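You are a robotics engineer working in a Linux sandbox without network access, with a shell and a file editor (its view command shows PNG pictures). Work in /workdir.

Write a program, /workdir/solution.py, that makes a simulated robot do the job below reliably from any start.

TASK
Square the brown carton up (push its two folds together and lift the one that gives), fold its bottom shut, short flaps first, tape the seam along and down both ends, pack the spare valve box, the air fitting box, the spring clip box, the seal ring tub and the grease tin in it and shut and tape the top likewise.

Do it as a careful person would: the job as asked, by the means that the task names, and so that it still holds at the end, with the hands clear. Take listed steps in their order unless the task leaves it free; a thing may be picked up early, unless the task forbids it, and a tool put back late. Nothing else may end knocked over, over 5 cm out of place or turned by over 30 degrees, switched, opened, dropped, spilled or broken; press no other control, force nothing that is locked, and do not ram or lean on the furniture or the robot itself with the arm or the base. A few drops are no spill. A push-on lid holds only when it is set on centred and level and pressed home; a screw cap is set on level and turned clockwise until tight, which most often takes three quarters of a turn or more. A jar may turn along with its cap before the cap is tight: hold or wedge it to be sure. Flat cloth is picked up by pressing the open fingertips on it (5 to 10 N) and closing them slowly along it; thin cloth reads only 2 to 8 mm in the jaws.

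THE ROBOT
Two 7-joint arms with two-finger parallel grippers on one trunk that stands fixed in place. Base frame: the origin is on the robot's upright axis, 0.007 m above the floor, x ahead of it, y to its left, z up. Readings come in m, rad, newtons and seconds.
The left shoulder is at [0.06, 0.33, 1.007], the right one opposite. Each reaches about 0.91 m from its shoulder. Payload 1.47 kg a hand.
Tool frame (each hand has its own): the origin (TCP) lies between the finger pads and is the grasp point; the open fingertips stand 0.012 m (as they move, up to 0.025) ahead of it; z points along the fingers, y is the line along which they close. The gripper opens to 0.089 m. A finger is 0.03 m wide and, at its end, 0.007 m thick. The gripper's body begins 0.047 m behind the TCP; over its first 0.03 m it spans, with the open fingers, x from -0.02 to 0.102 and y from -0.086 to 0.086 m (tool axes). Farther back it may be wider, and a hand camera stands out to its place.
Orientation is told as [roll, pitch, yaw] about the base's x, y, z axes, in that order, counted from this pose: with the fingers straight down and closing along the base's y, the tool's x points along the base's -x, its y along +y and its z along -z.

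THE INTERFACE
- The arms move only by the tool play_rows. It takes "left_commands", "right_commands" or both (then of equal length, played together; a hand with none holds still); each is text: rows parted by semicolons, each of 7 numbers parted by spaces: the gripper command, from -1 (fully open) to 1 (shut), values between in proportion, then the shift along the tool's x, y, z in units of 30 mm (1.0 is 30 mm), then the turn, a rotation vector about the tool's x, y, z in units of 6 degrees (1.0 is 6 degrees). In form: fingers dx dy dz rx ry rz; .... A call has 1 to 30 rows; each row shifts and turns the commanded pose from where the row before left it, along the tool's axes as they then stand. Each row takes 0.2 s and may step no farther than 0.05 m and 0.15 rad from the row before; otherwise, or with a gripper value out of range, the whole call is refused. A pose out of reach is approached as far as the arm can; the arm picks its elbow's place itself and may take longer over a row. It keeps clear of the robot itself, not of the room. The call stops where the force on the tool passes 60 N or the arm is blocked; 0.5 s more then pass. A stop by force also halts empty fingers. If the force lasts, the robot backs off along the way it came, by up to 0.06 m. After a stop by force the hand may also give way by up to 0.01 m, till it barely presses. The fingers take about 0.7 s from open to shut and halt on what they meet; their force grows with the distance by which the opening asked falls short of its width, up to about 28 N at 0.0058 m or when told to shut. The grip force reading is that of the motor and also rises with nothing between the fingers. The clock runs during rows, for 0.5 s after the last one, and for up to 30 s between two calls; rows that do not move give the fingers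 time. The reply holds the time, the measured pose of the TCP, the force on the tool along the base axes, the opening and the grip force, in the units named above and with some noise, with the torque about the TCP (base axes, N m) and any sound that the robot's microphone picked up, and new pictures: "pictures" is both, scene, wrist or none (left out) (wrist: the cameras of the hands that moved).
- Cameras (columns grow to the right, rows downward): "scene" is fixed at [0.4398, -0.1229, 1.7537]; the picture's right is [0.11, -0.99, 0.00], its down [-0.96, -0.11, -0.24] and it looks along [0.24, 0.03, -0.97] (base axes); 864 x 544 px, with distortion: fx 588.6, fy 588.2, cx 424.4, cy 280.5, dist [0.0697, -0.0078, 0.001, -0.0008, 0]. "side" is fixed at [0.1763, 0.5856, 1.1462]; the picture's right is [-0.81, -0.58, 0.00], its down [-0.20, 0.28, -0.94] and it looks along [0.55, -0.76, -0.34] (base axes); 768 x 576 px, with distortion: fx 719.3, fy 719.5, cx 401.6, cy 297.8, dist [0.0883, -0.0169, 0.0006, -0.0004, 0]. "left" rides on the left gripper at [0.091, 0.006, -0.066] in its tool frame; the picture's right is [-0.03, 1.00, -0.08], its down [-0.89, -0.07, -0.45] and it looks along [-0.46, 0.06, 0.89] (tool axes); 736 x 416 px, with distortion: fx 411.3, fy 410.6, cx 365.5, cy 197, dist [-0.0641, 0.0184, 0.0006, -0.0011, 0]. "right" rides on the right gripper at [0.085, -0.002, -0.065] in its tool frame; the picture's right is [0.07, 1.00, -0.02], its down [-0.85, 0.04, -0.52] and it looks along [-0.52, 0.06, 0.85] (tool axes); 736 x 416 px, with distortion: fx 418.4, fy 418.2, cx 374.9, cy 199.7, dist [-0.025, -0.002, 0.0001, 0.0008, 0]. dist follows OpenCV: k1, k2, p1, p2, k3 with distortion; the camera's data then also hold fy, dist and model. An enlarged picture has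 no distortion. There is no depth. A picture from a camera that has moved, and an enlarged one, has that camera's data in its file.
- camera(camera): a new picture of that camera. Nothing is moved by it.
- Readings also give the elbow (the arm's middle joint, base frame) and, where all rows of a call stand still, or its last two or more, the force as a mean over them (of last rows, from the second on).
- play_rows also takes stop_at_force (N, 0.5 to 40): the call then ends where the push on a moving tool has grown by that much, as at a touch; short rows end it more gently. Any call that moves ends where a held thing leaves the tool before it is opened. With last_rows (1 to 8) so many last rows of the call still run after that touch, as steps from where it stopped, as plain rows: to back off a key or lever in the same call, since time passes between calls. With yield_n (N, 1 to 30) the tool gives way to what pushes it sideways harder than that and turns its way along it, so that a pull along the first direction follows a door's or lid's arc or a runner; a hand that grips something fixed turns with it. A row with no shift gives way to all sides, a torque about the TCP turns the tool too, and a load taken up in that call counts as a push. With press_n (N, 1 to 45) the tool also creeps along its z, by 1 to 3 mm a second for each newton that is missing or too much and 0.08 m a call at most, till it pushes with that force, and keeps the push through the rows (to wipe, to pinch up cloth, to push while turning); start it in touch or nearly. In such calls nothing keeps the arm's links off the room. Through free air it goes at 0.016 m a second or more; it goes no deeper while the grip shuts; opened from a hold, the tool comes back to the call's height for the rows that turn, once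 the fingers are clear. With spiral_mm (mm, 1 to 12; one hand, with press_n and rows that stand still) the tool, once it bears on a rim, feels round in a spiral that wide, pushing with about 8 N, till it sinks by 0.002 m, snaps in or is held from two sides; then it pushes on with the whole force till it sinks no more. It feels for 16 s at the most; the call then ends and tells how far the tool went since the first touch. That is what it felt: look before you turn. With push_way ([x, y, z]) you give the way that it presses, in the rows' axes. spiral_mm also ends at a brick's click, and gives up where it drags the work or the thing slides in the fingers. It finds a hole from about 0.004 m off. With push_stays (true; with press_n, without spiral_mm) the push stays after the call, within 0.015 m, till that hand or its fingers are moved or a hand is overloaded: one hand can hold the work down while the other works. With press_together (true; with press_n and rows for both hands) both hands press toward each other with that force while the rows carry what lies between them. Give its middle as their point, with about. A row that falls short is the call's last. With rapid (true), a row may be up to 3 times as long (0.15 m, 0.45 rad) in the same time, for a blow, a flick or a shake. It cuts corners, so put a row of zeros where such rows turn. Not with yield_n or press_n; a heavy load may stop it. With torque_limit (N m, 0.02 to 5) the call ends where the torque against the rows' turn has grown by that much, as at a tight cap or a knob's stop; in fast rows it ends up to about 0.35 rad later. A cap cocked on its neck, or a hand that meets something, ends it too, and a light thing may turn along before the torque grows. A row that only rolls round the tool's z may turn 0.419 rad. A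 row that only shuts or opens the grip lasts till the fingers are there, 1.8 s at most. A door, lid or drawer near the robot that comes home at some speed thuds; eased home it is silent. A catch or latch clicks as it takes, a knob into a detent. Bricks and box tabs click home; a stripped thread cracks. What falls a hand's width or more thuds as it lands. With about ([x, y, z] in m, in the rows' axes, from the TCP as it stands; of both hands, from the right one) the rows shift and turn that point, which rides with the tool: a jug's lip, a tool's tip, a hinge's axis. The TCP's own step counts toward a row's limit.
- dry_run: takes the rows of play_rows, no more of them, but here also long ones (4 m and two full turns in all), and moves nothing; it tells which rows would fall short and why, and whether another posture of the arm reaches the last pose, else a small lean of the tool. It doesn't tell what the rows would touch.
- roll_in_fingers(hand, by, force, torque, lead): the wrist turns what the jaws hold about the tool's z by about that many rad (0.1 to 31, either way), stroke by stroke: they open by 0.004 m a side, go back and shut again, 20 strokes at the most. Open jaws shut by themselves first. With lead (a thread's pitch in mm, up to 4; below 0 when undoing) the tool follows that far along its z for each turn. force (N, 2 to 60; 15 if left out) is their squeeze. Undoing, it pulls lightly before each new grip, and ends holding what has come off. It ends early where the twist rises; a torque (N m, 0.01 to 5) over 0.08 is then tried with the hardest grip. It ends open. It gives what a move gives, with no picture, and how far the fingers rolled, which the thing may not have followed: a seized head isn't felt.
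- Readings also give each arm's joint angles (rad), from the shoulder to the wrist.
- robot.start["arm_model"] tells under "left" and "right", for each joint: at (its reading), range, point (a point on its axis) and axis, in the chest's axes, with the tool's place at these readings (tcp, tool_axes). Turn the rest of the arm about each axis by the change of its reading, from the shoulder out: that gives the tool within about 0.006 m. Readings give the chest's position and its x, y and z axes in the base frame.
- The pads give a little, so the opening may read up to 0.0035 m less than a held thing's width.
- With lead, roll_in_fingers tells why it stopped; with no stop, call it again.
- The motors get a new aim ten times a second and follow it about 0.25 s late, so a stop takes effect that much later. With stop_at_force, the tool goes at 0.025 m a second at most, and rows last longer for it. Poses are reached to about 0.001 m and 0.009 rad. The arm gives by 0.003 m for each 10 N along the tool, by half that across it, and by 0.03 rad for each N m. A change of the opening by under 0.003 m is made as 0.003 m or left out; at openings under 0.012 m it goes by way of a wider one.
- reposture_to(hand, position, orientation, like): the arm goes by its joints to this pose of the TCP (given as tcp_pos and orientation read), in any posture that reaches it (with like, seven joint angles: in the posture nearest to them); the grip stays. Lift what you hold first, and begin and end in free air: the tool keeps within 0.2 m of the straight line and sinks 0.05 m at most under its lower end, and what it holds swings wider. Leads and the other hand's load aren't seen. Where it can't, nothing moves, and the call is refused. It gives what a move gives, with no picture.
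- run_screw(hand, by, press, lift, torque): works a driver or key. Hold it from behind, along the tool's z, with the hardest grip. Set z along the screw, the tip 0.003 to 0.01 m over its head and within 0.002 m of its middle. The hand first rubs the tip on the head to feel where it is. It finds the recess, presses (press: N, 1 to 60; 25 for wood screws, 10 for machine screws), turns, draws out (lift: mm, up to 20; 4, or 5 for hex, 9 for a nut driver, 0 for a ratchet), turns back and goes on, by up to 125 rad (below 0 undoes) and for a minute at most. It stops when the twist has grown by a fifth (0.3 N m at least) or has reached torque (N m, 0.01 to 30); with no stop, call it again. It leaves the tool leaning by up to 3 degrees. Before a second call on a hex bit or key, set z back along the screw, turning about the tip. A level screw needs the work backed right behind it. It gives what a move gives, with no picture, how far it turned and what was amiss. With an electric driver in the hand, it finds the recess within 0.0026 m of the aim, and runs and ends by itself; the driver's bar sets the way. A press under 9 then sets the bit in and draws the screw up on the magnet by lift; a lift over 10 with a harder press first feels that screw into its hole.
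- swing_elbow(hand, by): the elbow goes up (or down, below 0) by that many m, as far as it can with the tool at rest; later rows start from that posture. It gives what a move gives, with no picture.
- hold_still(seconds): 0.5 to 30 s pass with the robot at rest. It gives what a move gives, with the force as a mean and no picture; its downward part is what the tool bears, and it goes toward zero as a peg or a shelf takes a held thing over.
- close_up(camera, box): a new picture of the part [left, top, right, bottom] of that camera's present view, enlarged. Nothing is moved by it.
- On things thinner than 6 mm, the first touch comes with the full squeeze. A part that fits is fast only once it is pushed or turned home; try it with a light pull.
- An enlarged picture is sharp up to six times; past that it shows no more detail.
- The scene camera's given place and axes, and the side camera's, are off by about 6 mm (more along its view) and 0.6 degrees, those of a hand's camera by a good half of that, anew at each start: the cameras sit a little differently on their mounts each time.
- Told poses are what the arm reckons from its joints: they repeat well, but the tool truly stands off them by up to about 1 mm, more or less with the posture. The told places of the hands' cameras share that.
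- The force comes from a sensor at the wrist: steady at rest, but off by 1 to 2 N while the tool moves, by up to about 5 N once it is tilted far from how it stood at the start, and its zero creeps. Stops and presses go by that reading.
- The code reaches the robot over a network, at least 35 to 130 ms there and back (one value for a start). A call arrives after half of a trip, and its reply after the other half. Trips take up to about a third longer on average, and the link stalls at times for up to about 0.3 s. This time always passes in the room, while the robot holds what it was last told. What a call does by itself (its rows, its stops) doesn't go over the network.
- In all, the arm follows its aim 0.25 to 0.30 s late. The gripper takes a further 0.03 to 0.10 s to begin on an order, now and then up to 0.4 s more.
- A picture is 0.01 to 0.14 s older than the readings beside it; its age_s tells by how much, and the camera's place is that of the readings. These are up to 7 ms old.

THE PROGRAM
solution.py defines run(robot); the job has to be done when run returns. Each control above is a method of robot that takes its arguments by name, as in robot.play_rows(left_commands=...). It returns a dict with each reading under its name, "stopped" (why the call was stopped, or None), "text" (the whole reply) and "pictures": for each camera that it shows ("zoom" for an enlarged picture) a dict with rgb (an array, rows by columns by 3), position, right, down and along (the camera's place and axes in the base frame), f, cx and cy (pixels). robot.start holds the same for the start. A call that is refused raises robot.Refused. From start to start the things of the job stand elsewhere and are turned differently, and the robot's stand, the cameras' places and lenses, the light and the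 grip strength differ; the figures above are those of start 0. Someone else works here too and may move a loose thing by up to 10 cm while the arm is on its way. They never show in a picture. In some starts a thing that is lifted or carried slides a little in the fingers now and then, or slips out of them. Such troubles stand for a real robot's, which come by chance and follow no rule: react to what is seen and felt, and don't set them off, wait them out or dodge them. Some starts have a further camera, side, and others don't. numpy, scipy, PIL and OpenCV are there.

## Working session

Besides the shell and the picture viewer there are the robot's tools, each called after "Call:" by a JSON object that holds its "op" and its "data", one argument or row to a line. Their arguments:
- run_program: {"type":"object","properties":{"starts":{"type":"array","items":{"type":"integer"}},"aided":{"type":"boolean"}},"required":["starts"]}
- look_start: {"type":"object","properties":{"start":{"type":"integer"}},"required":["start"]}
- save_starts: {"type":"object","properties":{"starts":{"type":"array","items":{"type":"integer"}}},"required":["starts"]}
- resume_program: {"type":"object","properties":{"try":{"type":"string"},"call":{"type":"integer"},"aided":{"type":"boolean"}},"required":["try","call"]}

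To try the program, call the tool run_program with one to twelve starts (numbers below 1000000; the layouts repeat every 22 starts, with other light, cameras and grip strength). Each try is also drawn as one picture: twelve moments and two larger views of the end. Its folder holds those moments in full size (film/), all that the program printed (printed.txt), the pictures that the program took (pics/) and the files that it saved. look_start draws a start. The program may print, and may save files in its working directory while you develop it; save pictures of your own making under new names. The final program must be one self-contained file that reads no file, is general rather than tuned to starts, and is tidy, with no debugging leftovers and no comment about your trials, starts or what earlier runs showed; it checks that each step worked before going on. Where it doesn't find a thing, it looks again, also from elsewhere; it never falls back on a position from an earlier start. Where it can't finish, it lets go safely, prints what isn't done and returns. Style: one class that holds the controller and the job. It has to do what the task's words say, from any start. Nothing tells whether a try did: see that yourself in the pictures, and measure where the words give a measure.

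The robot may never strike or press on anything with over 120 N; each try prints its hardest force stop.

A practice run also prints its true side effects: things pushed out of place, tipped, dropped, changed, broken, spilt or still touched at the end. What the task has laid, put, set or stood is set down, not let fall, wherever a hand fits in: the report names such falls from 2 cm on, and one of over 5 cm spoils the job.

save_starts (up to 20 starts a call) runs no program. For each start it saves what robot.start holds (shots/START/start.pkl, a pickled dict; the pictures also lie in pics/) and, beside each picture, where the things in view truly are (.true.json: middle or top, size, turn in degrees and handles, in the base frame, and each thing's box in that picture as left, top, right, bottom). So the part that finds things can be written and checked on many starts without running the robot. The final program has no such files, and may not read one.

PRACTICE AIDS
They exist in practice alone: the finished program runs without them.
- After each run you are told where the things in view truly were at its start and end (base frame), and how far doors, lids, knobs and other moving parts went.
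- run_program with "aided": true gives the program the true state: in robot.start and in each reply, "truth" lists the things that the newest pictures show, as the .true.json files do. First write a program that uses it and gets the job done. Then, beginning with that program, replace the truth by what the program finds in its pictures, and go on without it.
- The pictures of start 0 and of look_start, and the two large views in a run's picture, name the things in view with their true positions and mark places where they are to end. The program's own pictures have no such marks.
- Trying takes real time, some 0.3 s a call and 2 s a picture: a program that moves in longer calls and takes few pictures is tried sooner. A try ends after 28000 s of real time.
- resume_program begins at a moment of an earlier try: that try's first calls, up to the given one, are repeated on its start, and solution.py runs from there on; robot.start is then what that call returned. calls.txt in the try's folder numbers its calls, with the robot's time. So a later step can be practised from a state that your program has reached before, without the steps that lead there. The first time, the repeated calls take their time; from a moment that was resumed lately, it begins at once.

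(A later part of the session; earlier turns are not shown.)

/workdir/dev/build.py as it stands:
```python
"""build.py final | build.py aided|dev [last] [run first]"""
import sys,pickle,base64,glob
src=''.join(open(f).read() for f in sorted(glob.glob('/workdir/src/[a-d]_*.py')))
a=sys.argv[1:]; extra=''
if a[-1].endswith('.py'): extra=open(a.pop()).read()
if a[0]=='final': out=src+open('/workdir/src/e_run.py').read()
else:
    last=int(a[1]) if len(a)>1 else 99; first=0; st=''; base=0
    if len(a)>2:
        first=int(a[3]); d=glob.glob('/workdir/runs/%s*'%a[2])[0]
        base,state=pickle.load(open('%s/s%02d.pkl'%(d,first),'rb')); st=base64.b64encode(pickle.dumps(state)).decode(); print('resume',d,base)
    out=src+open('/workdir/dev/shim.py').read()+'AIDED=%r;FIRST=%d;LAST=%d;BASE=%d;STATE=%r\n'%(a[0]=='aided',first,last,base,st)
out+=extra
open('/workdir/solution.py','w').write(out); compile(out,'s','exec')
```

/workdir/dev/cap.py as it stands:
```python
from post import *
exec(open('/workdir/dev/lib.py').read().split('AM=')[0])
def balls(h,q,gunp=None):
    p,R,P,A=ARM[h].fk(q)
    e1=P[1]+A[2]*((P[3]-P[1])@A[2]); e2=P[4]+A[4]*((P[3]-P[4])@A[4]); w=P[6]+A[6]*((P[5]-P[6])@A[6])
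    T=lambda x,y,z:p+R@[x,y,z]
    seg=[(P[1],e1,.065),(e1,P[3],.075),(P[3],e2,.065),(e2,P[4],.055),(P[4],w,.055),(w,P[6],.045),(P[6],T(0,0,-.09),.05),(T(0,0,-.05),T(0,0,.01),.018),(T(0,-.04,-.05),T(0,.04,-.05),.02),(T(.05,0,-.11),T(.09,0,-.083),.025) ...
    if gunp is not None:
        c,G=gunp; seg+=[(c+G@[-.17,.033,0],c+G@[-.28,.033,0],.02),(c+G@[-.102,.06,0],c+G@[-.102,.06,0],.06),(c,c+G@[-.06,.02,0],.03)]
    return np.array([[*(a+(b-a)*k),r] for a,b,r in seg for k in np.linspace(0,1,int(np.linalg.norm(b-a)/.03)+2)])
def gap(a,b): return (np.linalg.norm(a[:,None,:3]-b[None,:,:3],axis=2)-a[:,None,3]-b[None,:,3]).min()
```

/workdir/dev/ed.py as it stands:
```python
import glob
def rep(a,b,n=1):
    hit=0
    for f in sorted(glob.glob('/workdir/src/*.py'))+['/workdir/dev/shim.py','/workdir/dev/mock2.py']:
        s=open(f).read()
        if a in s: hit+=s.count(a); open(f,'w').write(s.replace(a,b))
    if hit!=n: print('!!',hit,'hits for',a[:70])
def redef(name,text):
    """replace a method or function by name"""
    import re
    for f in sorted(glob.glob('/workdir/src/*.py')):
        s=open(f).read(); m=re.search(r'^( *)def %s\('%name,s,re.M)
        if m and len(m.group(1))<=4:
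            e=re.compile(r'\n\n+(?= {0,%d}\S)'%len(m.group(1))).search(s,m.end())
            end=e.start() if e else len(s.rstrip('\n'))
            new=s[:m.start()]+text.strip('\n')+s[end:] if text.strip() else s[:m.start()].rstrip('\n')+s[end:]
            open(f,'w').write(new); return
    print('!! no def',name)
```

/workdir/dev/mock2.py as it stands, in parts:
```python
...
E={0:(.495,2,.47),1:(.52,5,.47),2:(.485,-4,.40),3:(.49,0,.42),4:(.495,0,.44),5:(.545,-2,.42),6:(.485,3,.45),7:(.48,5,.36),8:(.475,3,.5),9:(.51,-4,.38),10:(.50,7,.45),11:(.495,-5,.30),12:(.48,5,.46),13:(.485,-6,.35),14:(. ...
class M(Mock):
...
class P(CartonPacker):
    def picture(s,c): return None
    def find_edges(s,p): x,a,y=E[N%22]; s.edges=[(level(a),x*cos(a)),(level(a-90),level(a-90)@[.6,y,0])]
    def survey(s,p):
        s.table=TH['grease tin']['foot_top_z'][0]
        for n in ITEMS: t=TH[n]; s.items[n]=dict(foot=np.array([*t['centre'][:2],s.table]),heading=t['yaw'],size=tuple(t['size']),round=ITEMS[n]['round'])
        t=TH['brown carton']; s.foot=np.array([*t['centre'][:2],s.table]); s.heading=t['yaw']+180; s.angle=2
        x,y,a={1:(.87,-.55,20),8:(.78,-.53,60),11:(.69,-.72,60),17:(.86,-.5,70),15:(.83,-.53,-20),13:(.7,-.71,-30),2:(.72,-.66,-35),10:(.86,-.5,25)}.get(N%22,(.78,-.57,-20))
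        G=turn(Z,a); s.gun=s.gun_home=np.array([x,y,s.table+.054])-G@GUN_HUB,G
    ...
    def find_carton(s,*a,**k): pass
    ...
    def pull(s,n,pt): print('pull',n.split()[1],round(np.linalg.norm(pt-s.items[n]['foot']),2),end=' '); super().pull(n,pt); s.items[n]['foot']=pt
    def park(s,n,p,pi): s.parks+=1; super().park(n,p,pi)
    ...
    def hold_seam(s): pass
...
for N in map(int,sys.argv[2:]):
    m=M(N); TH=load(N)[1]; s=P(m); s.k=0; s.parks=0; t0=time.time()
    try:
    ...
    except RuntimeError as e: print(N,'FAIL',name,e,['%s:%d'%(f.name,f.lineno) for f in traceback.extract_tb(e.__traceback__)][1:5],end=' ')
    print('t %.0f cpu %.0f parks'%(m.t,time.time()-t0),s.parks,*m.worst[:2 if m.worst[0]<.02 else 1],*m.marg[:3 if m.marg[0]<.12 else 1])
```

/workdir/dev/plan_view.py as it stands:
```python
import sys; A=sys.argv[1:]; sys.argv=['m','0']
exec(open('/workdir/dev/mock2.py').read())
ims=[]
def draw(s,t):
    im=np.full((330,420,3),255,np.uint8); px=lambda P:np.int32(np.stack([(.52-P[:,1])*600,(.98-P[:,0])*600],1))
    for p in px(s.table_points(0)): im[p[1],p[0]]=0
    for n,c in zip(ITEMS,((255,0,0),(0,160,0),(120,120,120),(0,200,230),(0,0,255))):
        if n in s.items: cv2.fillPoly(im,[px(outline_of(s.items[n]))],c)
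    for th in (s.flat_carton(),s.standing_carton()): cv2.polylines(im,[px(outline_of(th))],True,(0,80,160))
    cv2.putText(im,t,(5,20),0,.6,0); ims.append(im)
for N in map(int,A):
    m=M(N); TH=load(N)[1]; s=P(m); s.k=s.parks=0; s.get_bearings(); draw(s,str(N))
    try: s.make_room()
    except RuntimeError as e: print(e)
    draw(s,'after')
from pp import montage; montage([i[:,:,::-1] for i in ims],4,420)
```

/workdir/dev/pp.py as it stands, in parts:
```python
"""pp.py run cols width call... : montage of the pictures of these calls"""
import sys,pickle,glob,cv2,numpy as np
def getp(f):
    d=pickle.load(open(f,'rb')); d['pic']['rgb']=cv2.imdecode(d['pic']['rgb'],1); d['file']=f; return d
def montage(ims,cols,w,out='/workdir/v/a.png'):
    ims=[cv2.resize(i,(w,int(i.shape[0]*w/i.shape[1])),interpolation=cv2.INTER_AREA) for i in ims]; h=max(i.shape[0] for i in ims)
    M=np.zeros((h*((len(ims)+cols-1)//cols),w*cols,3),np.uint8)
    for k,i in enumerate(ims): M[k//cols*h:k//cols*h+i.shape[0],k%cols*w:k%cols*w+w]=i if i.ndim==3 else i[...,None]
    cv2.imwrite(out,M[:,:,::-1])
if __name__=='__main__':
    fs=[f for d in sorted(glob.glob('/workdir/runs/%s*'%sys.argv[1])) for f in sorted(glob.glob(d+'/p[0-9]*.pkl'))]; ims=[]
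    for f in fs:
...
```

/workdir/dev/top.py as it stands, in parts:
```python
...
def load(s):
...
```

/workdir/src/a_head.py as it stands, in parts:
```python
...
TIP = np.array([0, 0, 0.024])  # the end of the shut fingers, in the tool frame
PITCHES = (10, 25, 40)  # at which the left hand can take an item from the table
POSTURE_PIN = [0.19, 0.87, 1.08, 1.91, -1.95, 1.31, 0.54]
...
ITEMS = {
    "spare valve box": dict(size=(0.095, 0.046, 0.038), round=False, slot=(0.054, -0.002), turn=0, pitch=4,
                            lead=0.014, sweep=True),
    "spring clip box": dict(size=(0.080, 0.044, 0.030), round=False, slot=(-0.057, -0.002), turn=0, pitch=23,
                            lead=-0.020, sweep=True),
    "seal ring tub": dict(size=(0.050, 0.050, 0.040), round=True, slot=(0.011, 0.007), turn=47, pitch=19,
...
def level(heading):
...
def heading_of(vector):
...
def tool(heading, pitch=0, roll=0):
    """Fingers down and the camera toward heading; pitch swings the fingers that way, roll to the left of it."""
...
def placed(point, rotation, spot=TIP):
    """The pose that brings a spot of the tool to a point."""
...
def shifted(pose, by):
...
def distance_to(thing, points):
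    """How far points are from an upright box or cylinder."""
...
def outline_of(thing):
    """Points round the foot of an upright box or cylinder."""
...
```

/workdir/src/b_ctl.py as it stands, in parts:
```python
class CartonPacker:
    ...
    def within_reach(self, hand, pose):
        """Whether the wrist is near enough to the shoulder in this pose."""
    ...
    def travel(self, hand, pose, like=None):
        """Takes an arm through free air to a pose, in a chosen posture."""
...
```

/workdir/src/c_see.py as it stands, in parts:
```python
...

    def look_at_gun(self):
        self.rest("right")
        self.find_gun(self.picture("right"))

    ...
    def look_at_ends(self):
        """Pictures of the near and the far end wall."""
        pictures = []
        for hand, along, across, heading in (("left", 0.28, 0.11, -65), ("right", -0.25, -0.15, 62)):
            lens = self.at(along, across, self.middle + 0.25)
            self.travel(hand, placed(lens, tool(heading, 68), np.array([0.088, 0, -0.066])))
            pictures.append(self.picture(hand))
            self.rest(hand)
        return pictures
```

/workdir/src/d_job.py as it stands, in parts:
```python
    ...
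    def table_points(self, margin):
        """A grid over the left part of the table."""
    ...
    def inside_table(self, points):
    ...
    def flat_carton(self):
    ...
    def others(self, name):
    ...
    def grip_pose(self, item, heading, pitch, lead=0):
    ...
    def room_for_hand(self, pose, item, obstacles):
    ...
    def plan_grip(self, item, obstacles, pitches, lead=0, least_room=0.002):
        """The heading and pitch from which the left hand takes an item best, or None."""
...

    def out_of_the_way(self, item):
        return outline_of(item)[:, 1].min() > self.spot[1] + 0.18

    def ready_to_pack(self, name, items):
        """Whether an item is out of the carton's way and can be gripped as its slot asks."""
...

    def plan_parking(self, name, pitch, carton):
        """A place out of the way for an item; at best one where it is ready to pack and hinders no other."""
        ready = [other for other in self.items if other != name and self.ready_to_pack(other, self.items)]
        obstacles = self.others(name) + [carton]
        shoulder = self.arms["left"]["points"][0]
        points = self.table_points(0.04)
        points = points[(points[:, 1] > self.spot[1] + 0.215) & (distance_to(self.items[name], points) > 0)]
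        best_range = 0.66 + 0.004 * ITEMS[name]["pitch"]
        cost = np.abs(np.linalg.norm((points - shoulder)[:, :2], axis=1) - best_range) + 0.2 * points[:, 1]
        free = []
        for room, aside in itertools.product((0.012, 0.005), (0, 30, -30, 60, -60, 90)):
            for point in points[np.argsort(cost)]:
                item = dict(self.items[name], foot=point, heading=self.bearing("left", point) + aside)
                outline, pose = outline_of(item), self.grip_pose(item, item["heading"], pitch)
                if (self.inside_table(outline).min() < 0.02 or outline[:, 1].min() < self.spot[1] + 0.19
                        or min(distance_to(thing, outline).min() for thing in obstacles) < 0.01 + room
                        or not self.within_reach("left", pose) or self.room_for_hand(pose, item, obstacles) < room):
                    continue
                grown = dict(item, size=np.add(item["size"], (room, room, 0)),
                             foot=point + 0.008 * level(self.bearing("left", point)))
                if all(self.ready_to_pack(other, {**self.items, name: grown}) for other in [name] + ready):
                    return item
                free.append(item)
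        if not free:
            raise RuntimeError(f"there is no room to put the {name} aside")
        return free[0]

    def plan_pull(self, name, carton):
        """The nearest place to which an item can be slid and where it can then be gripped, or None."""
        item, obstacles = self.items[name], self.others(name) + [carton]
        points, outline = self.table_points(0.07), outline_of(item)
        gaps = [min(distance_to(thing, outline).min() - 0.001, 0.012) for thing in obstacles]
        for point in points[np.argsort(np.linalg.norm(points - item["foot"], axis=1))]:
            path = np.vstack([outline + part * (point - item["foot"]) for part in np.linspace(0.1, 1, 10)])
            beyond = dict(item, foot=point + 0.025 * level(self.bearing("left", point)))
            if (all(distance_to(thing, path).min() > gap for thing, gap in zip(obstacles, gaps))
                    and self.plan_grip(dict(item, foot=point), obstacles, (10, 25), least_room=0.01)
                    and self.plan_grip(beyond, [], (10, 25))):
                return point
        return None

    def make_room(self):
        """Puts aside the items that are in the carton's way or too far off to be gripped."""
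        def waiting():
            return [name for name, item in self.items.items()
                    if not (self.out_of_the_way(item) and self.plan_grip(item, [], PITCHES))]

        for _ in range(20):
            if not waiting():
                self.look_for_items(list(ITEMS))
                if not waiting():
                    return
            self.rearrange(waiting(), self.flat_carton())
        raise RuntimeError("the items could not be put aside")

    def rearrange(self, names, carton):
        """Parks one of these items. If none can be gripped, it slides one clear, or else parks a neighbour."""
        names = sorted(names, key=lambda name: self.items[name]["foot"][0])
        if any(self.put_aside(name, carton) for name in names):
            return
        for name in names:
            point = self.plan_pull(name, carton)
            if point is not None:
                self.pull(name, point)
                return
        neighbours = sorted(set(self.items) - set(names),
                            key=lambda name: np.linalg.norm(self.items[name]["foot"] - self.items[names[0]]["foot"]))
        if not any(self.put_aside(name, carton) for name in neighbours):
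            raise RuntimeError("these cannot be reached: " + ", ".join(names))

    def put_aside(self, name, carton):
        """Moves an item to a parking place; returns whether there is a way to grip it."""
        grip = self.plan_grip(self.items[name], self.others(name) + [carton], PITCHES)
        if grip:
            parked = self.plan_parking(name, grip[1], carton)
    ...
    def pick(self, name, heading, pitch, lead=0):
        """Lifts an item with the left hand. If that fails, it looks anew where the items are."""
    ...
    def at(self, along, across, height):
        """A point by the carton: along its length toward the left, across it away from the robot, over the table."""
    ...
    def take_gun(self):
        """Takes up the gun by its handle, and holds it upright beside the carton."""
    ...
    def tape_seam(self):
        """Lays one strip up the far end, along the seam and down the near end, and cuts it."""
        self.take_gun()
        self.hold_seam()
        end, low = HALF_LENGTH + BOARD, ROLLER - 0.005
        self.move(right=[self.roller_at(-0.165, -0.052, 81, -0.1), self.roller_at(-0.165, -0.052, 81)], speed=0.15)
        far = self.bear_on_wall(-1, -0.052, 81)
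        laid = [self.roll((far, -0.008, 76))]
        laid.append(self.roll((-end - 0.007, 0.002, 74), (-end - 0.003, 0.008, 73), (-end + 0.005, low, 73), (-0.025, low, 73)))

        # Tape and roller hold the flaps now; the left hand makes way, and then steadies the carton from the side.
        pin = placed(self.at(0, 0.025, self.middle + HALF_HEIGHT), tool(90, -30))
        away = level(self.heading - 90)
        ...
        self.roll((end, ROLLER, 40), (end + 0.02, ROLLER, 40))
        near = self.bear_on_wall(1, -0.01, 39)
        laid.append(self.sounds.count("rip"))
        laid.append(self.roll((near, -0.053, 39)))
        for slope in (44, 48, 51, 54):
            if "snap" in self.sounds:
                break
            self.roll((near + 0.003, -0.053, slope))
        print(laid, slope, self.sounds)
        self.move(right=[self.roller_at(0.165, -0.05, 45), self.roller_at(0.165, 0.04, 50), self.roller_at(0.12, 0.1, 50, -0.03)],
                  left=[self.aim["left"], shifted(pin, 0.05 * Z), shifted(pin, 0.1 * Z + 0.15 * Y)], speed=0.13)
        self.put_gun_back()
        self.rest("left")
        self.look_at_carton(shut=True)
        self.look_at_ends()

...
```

View /workdir/v/a.png

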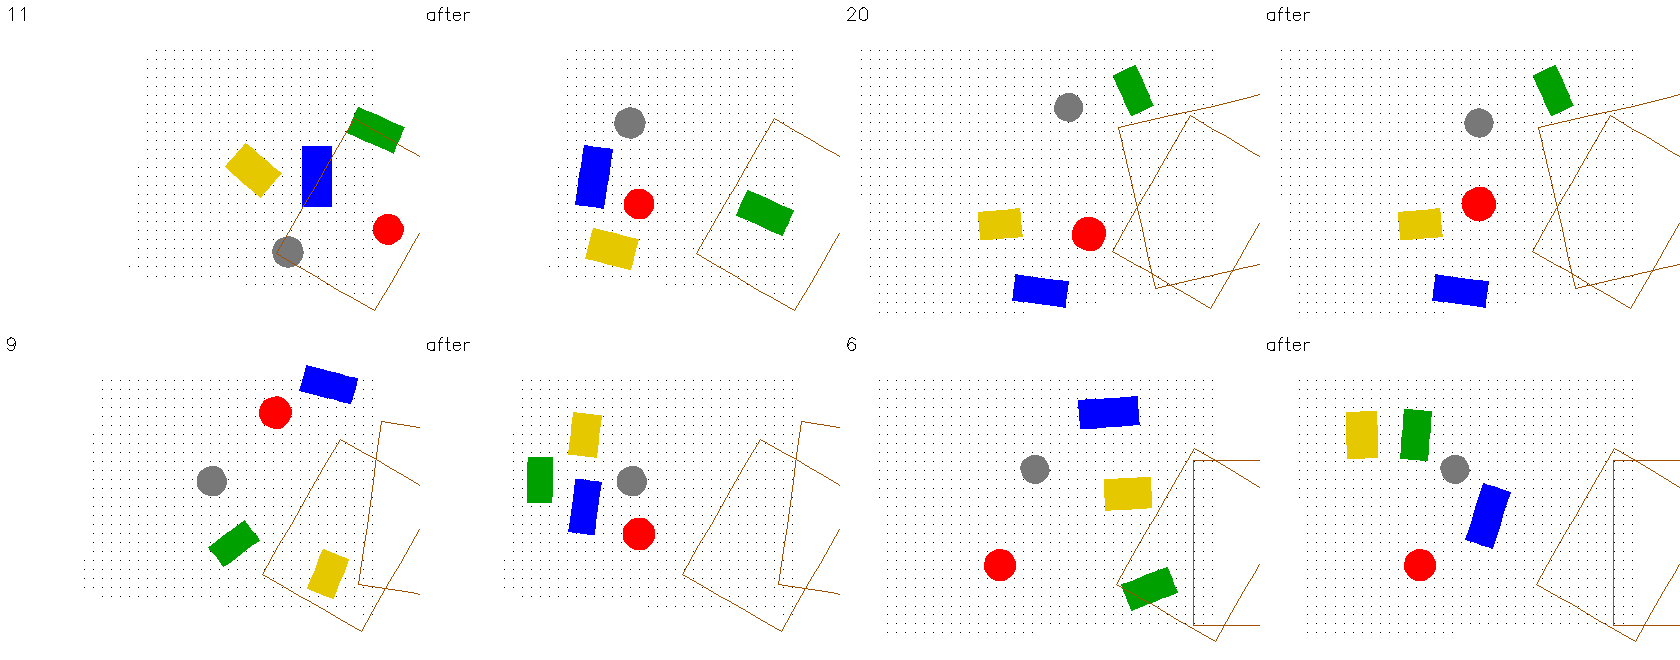

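```bash
cd /workdir && python3 - <<'E'
import sys; sys.path.insert(0,'dev')
from ed import *
redef('out_of_the_way','''
    def out_of_the_way(self, item, margin=0):
        """Whether an item is clear of the room that the carton and the hands at its ends take up."""
        x, y, _ = (outline_of(item) - self.spot).T
        return np.all(y > np.interp(x, [0.08, 0.2], [0.18, 0.14]) + margin)
''')
redef('plan_parking','''
    def plan_parking(self, name, pitch, obstacles, choosy):
        """A place out of the way for an item, or None; if choosy, one where it is ready to pack and hinders no other."""
        ready = [name] + [other for other in self.items if other != name and self.ready_to_pack(other, self.items)]
        points = self.table_points(0.035)
        points = points[(points[:, 1] > self.spot[1] + 0.18) & (distance_to(self.items[name], points) > 0)
                        & (np.min([distance_to(thing, points) for thing in obstacles], axis=0) > 0.03)]
        ranges = np.linalg.norm((points - self.arms["left"]["points"][0])[:, :2], axis=1)
        cost = np.abs(ranges - 0.66 - 0.004 * ITEMS[name]["pitch"]) + 0.3 * np.abs(points[:, 1] - 0.28)
        for room, aside in itertools.product((0.012, 0.004), (0, 30, -30, 60, -60, 90)):
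            for point in points[np.argsort(cost)]:
                item = dict(self.items[name], foot=point, heading=self.bearing("left", point) + aside)
                outline, pose = outline_of(item), self.grip_pose(item, item["heading"], pitch)
                if not (self.within_reach("left", shifted(pose, 0.1 * Z + 0.008 * X))
                        and self.inside_table(outline).min() > 0.008 + room and self.out_of_the_way(item, 0.008)
                        and min(distance_to(thing, outline).min() for thing in obstacles) > 0.01 + room
                        and self.room_for_hand(pose, item, obstacles) > room):
                    continue
                grown = dict(item, size=np.add(item["size"], (room, room, 0)), foot=point + 0.008 * X)
                if not choosy or all(self.ready_to_pack(other, {**self.items, name: grown}) for other in ready):
                    return item
        return None
''')
redef('rearrange','''
    def rearrange(self, names, carton):
        """Parks one of these items. If none can be gripped, it slides one clear, or else parks a neighbour."""
        names = sorted(names, key=lambda name: self.items[name]["foot"][0])
        if any(self.put_aside(name, [carton]) for name in names):
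            return
        for name in names:
            point = self.plan_pull(name, carton)
            if point is not None and np.linalg.norm(point - self.items[name]["foot"]) > 0.012:
                self.pull(name, point)
                return
        foot = self.items[names[0]]["foot"]
        bearing = self.bearing("left", foot)
        lane = dict(foot=foot - 0.1 * level(bearing), heading=bearing, size=(0.25, 0.2, 0.02), round=False)
        neighbours = sorted(set(self.items) - set(names),
                            key=lambda name: distance_to(lane, outline_of(self.items[name])).min())
        if not any(self.put_aside(name, [carton, lane]) for name in neighbours):
            raise RuntimeError("these cannot be reached or put aside: " + ", ".join(names))
''')
redef('put_aside','''
    def put_aside(self, name, avoid):
        """Moves an item to a parking place; returns whether there is a way to do that."""
        obstacles = self.others(name) + avoid
        for choosy, room, pitch in itertools.product((True, False), (0.01, 0.002), PITCHES):
            grip = self.plan_grip(self.items[name], obstacles, [pitch], least_room=room)
            parked = grip and self.plan_parking(name, pitch, obstacles, choosy)
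            if parked:
                if self.pick(name, *grip):
                    self.park(name, parked, pitch)
                return True
        return False
''')
rep("    def find_edges(s,p): x,a,y=E[N%22];","    def find_edges(s,p): x,a,y=np.add(E[N%22],np.random.default_rng(N).normal(0,1,3)*[.008,1,.012]*(N>21));")
rep("m=M(N); TH=load(N)[1];","m=M(N%22); TH=load(N%22)[1];")
rep("        x,y,a={1:","""        rg=np.random.default_rng(N)
        for _ in range(99*(N>21)):
            n=rg.choice(list(ITEMS)); it=dict(s.items[n],foot=s.items[n]['foot']+rg.uniform(.05,.1)*level(rg.uniform(0,360))); o=outline_of(it)
            if s.inside_table(o).min()>.01 and min(distance_to(t,o).min() for t in s.others(n)+[s.flat_carton()])>.012: s.items[n]=it; break
        x,y,a={1:""")
E
cat > dev/mall.sh <<'E'
#!/bin/bash
# mall.sh nsteps [from to]
cd /workdir; export OMP_NUM_THREADS=1; a=${2:-0}; b=${3:-21}; (python3 dev/mock2.py $1 $(seq $a 2 $b) > /tmp/m1 2>&1 & python3 dev/mock2.py $1 $(seq $((a+1)) 2 $b) > /tmp/m2 2>&1; wait); cat /tmp/m1 /tmp/m2 | cut -c1-190
E
dev/mall.sh 8
```

```text
pull valve 0.08 [9, 9, 9, 1, 9] 44 ['snap', 'rip']
0 ok t 484 cpu 1 parks 3 0.011 sweep:1071<put_in:1057<pack_item:1027<pack:1016<<m 0.49
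pull ring 0.09 [9, 9, 9, 1, 9] 44 ['snap', 'rip']
   !jump right 7 [-0.38  0.19 -0.29  2.18 -1.45 -0.1   1.43] [-0.43  0.29 -0.25  2.02 -1.92 -0.1   1.94]
2 ok t 509 cpu 1 parks 104 0.012 sweep:1071<put_in:1057<pack_item:1027<pack:1016<<m 0.49
[9, 9, 9, 1, 9] 44 ['snap', 'rip']
4 ok t 478 cpu 1 parks 103 0.014 sweep:1071<put_in:1057<pack_item:1027<pack:1016<<m 0.51
pull valve 0.13 [9, 9, 9, 1, 9] 44 ['snap', 'rip']
6 ok t 487 cpu 1 parks 3 0.012 sweep:1071<put_in:1057<pack_item:1027<pack:1016<<m 0.49
pull fitting 0.04 pullgun [9, 9, 9, 1, 9] 44 ['snap', 'rip']
8 ok t 495 cpu 1 parks 3 0.014 sweep:1071<put_in:1057<pack_item:1027<pack:1016<<m 0.5
[9, 9, 9, 1, 9] 44 ['snap', 'rip']
10 ok t 502 cpu 1 parks 105 0.014 sweep:1071<put_in:1057<pack_item:1027<pack:1016<<m 0.52
[9, 9, 9, 1, 9] 44 ['snap', 'rip']
12 ok t 457 cpu 1 parks 2 0.012 sweep:1071<put_in:1057<pack_item:1027<pack:1016<<m 0.46
pull valve 0.2 [9, 9, 9, 1, 9] 44 ['snap', 'rip']
14 ok t 507 cpu 1 parks 104 0.007 sweep:1071<put_in:1057<pack_item:1027<pack:1016<<m 0.31
[9, 9, 9, 1, 9] 44 ['snap', 'rip']
16 ok t 501 cpu 1 parks 105 0.007 sweep:1071<put_in:1057<pack_item:1027<pack:1016<<m 0.52
[9, 9, 9, 1, 9] 44 ['snap', 'rip']
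18 ok t 479 cpu 1 parks 103 0.011 sweep:1071<put_in:1057<pack_item:1027<pack:1016<<m 0.39
20 FAIL make room the items could not be put aside ['make_room:537'] t 216 cpu 4 parks 20 0.294 0.49
[9, 9, 9, 1, 9] 44 ['snap', 'rip']
1 ok t 489 cpu 1 parks 104 0.007 sweep:1071<put_in:1057<pack_item:1027<pack:1016<<m 0.5
pull clip 0.14 [9, 9, 9, 1, 9] 44 ['snap', 'rip']
3 ok t 498 cpu 1 parks 4 0.009 sweep:1071<put_in:1057<pack_item:1027<pack:1016<<m 0.51
[9, 9, 9, 1, 9] 44 ['snap', 'rip']
5 ok t 465 cpu 1 parks 3 0.01 sweep:1071<put_in:1057<pack_item:1027<pack:1016<<m 0.3
[9, 9, 9, 1, 9] 44 ['snap', 'rip']
7 ok t 491 cpu 1 parks 104 0.009 sweep:1071<put_in:1057<pack_item:1027<pack:1016<<m 0.48
pull valve 0.22 [9, 9, 9, 1, 9] 44 ['snap', 'rip']
9 ok t 512 cpu 1 parks 104 0.007 sweep:1071<put_in:1057<pack_item:1027<pack:1016<<m 0.53
pull clip 0.15 pullgun [9, 9, 9, 1, 9] 44 ['snap', 'rip']
11 ok t 533 cpu 2 parks 105 0.012 sweep:1071<put_in:1057<pack_item:1027<pack:1016<<m 0.49
[9, 9, 9, 1, 9] 44 ['snap', 'rip']
   !jump right 5 [-0.16 -0.06 -0.31  2.45  0.28 -0.   -0.31] [-0.16  0.04 -0.27  2.35  0.83 -0.03 -0.8 ]
13 ok t 491 cpu 1 parks 104 0.009 sweep:1071<put_in:1057<pack_item:1027<pack:1016<<m 0.49
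[9, 9, 9, 1, 9] 44 ['snap', 'rip']
15 ok t 477 cpu 1 parks 103 0.011 sweep:1071<put_in:1057<pack_item:1027<pack:1016<<m 0.49
pull clip 0.07    !jump left 2 [-0.    0.07  0.52  2.2  -0.98  0.02  0.94] [ 0.   -0.04  0.56  2.27 -0.45  0.04  0.49]
pullgun pullgun [9, 9, 9, 1, 9] 44 ['snap', 'rip']
17 ok t 505 cpu 1 parks 3 0.01 sweep:1071<put_in:1057<pack_item:1027<pack:1016<<m 0.38
[9, 9, 9, 1, 9] 44 ['snap', 'rip']
19 ok t 467 cpu 1 parks 3 0.007 sweep:1071<put_in:1057<pack_item:1027<pack:1016<<m 0.47
[9, 9, 9, 1, 9] 44 ['snap', 'rip']
21 ok t 468 cpu 1 parks 3 0.007 sweep:1071<put_in:1057<pack_item:1027<pack:1016<<m 0.5
```

```bash
cd /workdir && python3 - <<'E'
import sys; sys.path.insert(0,'dev')
from ed import *
rep("        print(laid, slope, self.sounds)\n","")
redef('plan_pull','''
    def plan_pull(self, name, carton):
        """The nearest place to which an item can be slid and where it can then be gripped, or None."""
        item, obstacles = self.items[name], self.others(name) + [carton]
        points, outline = self.table_points(0.07), outline_of(item)
        points = points[np.argsort(np.linalg.norm(points - item["foot"], axis=1))][4:]
        for gap, point in itertools.product((0.012, 0), points):
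            path = np.vstack([outline + part * (point - item["foot"]) for part in np.linspace(0.1, 1, 10)])
            beyond = dict(item, foot=point + 0.025 * level(self.bearing("left", point)))
            if (all(distance_to(thing, path).min() > gap for thing in obstacles)
                    and self.plan_grip(dict(item, foot=point), obstacles, (10, 25), least_room=0.01)
                    and self.plan_grip(beyond, [], (10, 25))):
                return point
        return None
''')
rep(''' and np.linalg.norm(point - self.items[name]["foot"]) > 0.012:''',':')
rep("2 if m.worst[0]<.02 else 1","2 if m.worst[0]<.005 else 1")
E
dev/mall.sh 8 20 87 | grep -v " ok \|jump" ; python3 dev/plan_view.py 20 11
```

```text
20 FAIL make room the items could not be put aside ['make_room:537'] t 216 cpu 7 parks 20 0.294 0.49
pull ring 0.15 24 FAIL make room the right arm does not reach [ 0.906 -0.021  0.916] ['make_room:536', 'rearrange:547', 'pull:48', 'pull:578'] t 53 cpu 0 parks 3 0.321 0.52
42 FAIL make room the items could not be put aside ['make_room:537'] t 217 cpu 7 parks 20 0.294 0.49
86 FAIL make room the items could not be put aside ['make_room:537'] t 217 cpu 7 parks 20 0.294 0.49
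pull ring 0.16 49 FAIL make room the left arm does not reach [0.943 0.066 0.909] ['make_room:536', 'rearrange:547', 'pull:48', 'pull:578'] t 41 cpu 0 parks 2 0.333 0.65
pull valve 0.28 53 FAIL make room the left arm does not reach [0.955 0.035 0.915] ['make_room:536', 'rearrange:547', 'pull:48', 'pull:578'] t 51 cpu 0 parks 3 0.352 0.74
the items could not be put aside
pull clip 0.15 
```

```bash
cd /workdir && python3 - <<'E'
import sys; sys.path.insert(0,'dev')
from ed import *
rep('''    def plan_pull(self, name, carton):''','''    def plan_pull(self, item, obstacles):''')
rep('''        item, obstacles = self.items[name], self.others(name) + [carton]
        points, outline = self.table_points(0.07)''','''        points, outline = self.table_points(0.07)''')
redef('rearrange','''
    def rearrange(self, names, carton):
        """Parks one of these items. If none can be gripped, it slides one clear, or else clears a lane for that."""
        names = sorted(names, key=lambda name: self.items[name]["foot"][0])
        if any(self.put_aside(name, [carton]) for name in names):
            return
        for name in names:
            point = self.plan_pull(self.items[name], self.others(name) + [carton])
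            if point is not None:
                self.pull(name, point)
                return
        for name in names:
            foot, point = self.items[name]["foot"], self.plan_pull(self.items[name], [carton])
            if point is None:
                continue
            lane = dict(foot=(foot + point) / 2, heading=heading_of(point - foot), round=False,
                        size=(np.linalg.norm(point - foot) + 0.14, 0.14, 0.005))
            gaps = {other: distance_to(lane, outline_of(self.items[other])).min() for other in self.items if other != name}
            if any(self.put_aside(other, [carton, lane]) for other in sorted(gaps, key=gaps.get)):
                return
        raise RuntimeError("these cannot be reached or put aside: " + ", ".join(names))
''')
E
dev/mall.sh 8 20 87 | grep -v " ok \|jump" | cut -c1-100; python3 dev/mock2.py 11 20; python3 dev/build.py aided
```

```text
pull ring 0.15 24 FAIL make room the right arm does not reach [ 0.906 -0.021  0.916] ['make_room:535
pull ring 0.16 49 FAIL make room the left arm does not reach [0.943 0.066 0.909] ['make_room:535', '
pull valve 0.28 53 FAIL make room the left arm does not reach [0.955 0.035 0.915] ['make_room:535', 
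pull clip 0.12 20 ok t 589 cpu 2 parks 2 0.007 0.47
```

```bash
cd /workdir && python3 - <<'E'
import sys; sys.path.insert(0,'dev')
from ed import *
rep('''        self.take_gun()
        self.hold_seam()
''','''        self.look_at_seam()
        self.take_gun()
        self.hold_seam()
''')
rep('''    def look_at_gun(self):''','''    def look_at_seam(self):
        """Looks at the shut carton past the left hand, which holds it."""
        self.travel("right", placed(self.at(-0.13, -0.13, self.middle + 0.38), tool(10, 55), LENS))
        self.find_carton(self.picture("right"), shut=True)

    def look_at_gun(self):''')
rep("np.array([0.088, 0, -0.066])","LENS")
rep("PITCHES = ","LENS = np.array([0.088, 0, -0.066])\nPITCHES = ")
E
python3 dev/mock2.py 6 5 14; python3 dev/build.py aided
```

```text
5 ok t 271 cpu 1 parks 3 0.018 0.3
pull valve 0.2 14 ok t 313 cpu 1 parks 104 0.018 0.31
```

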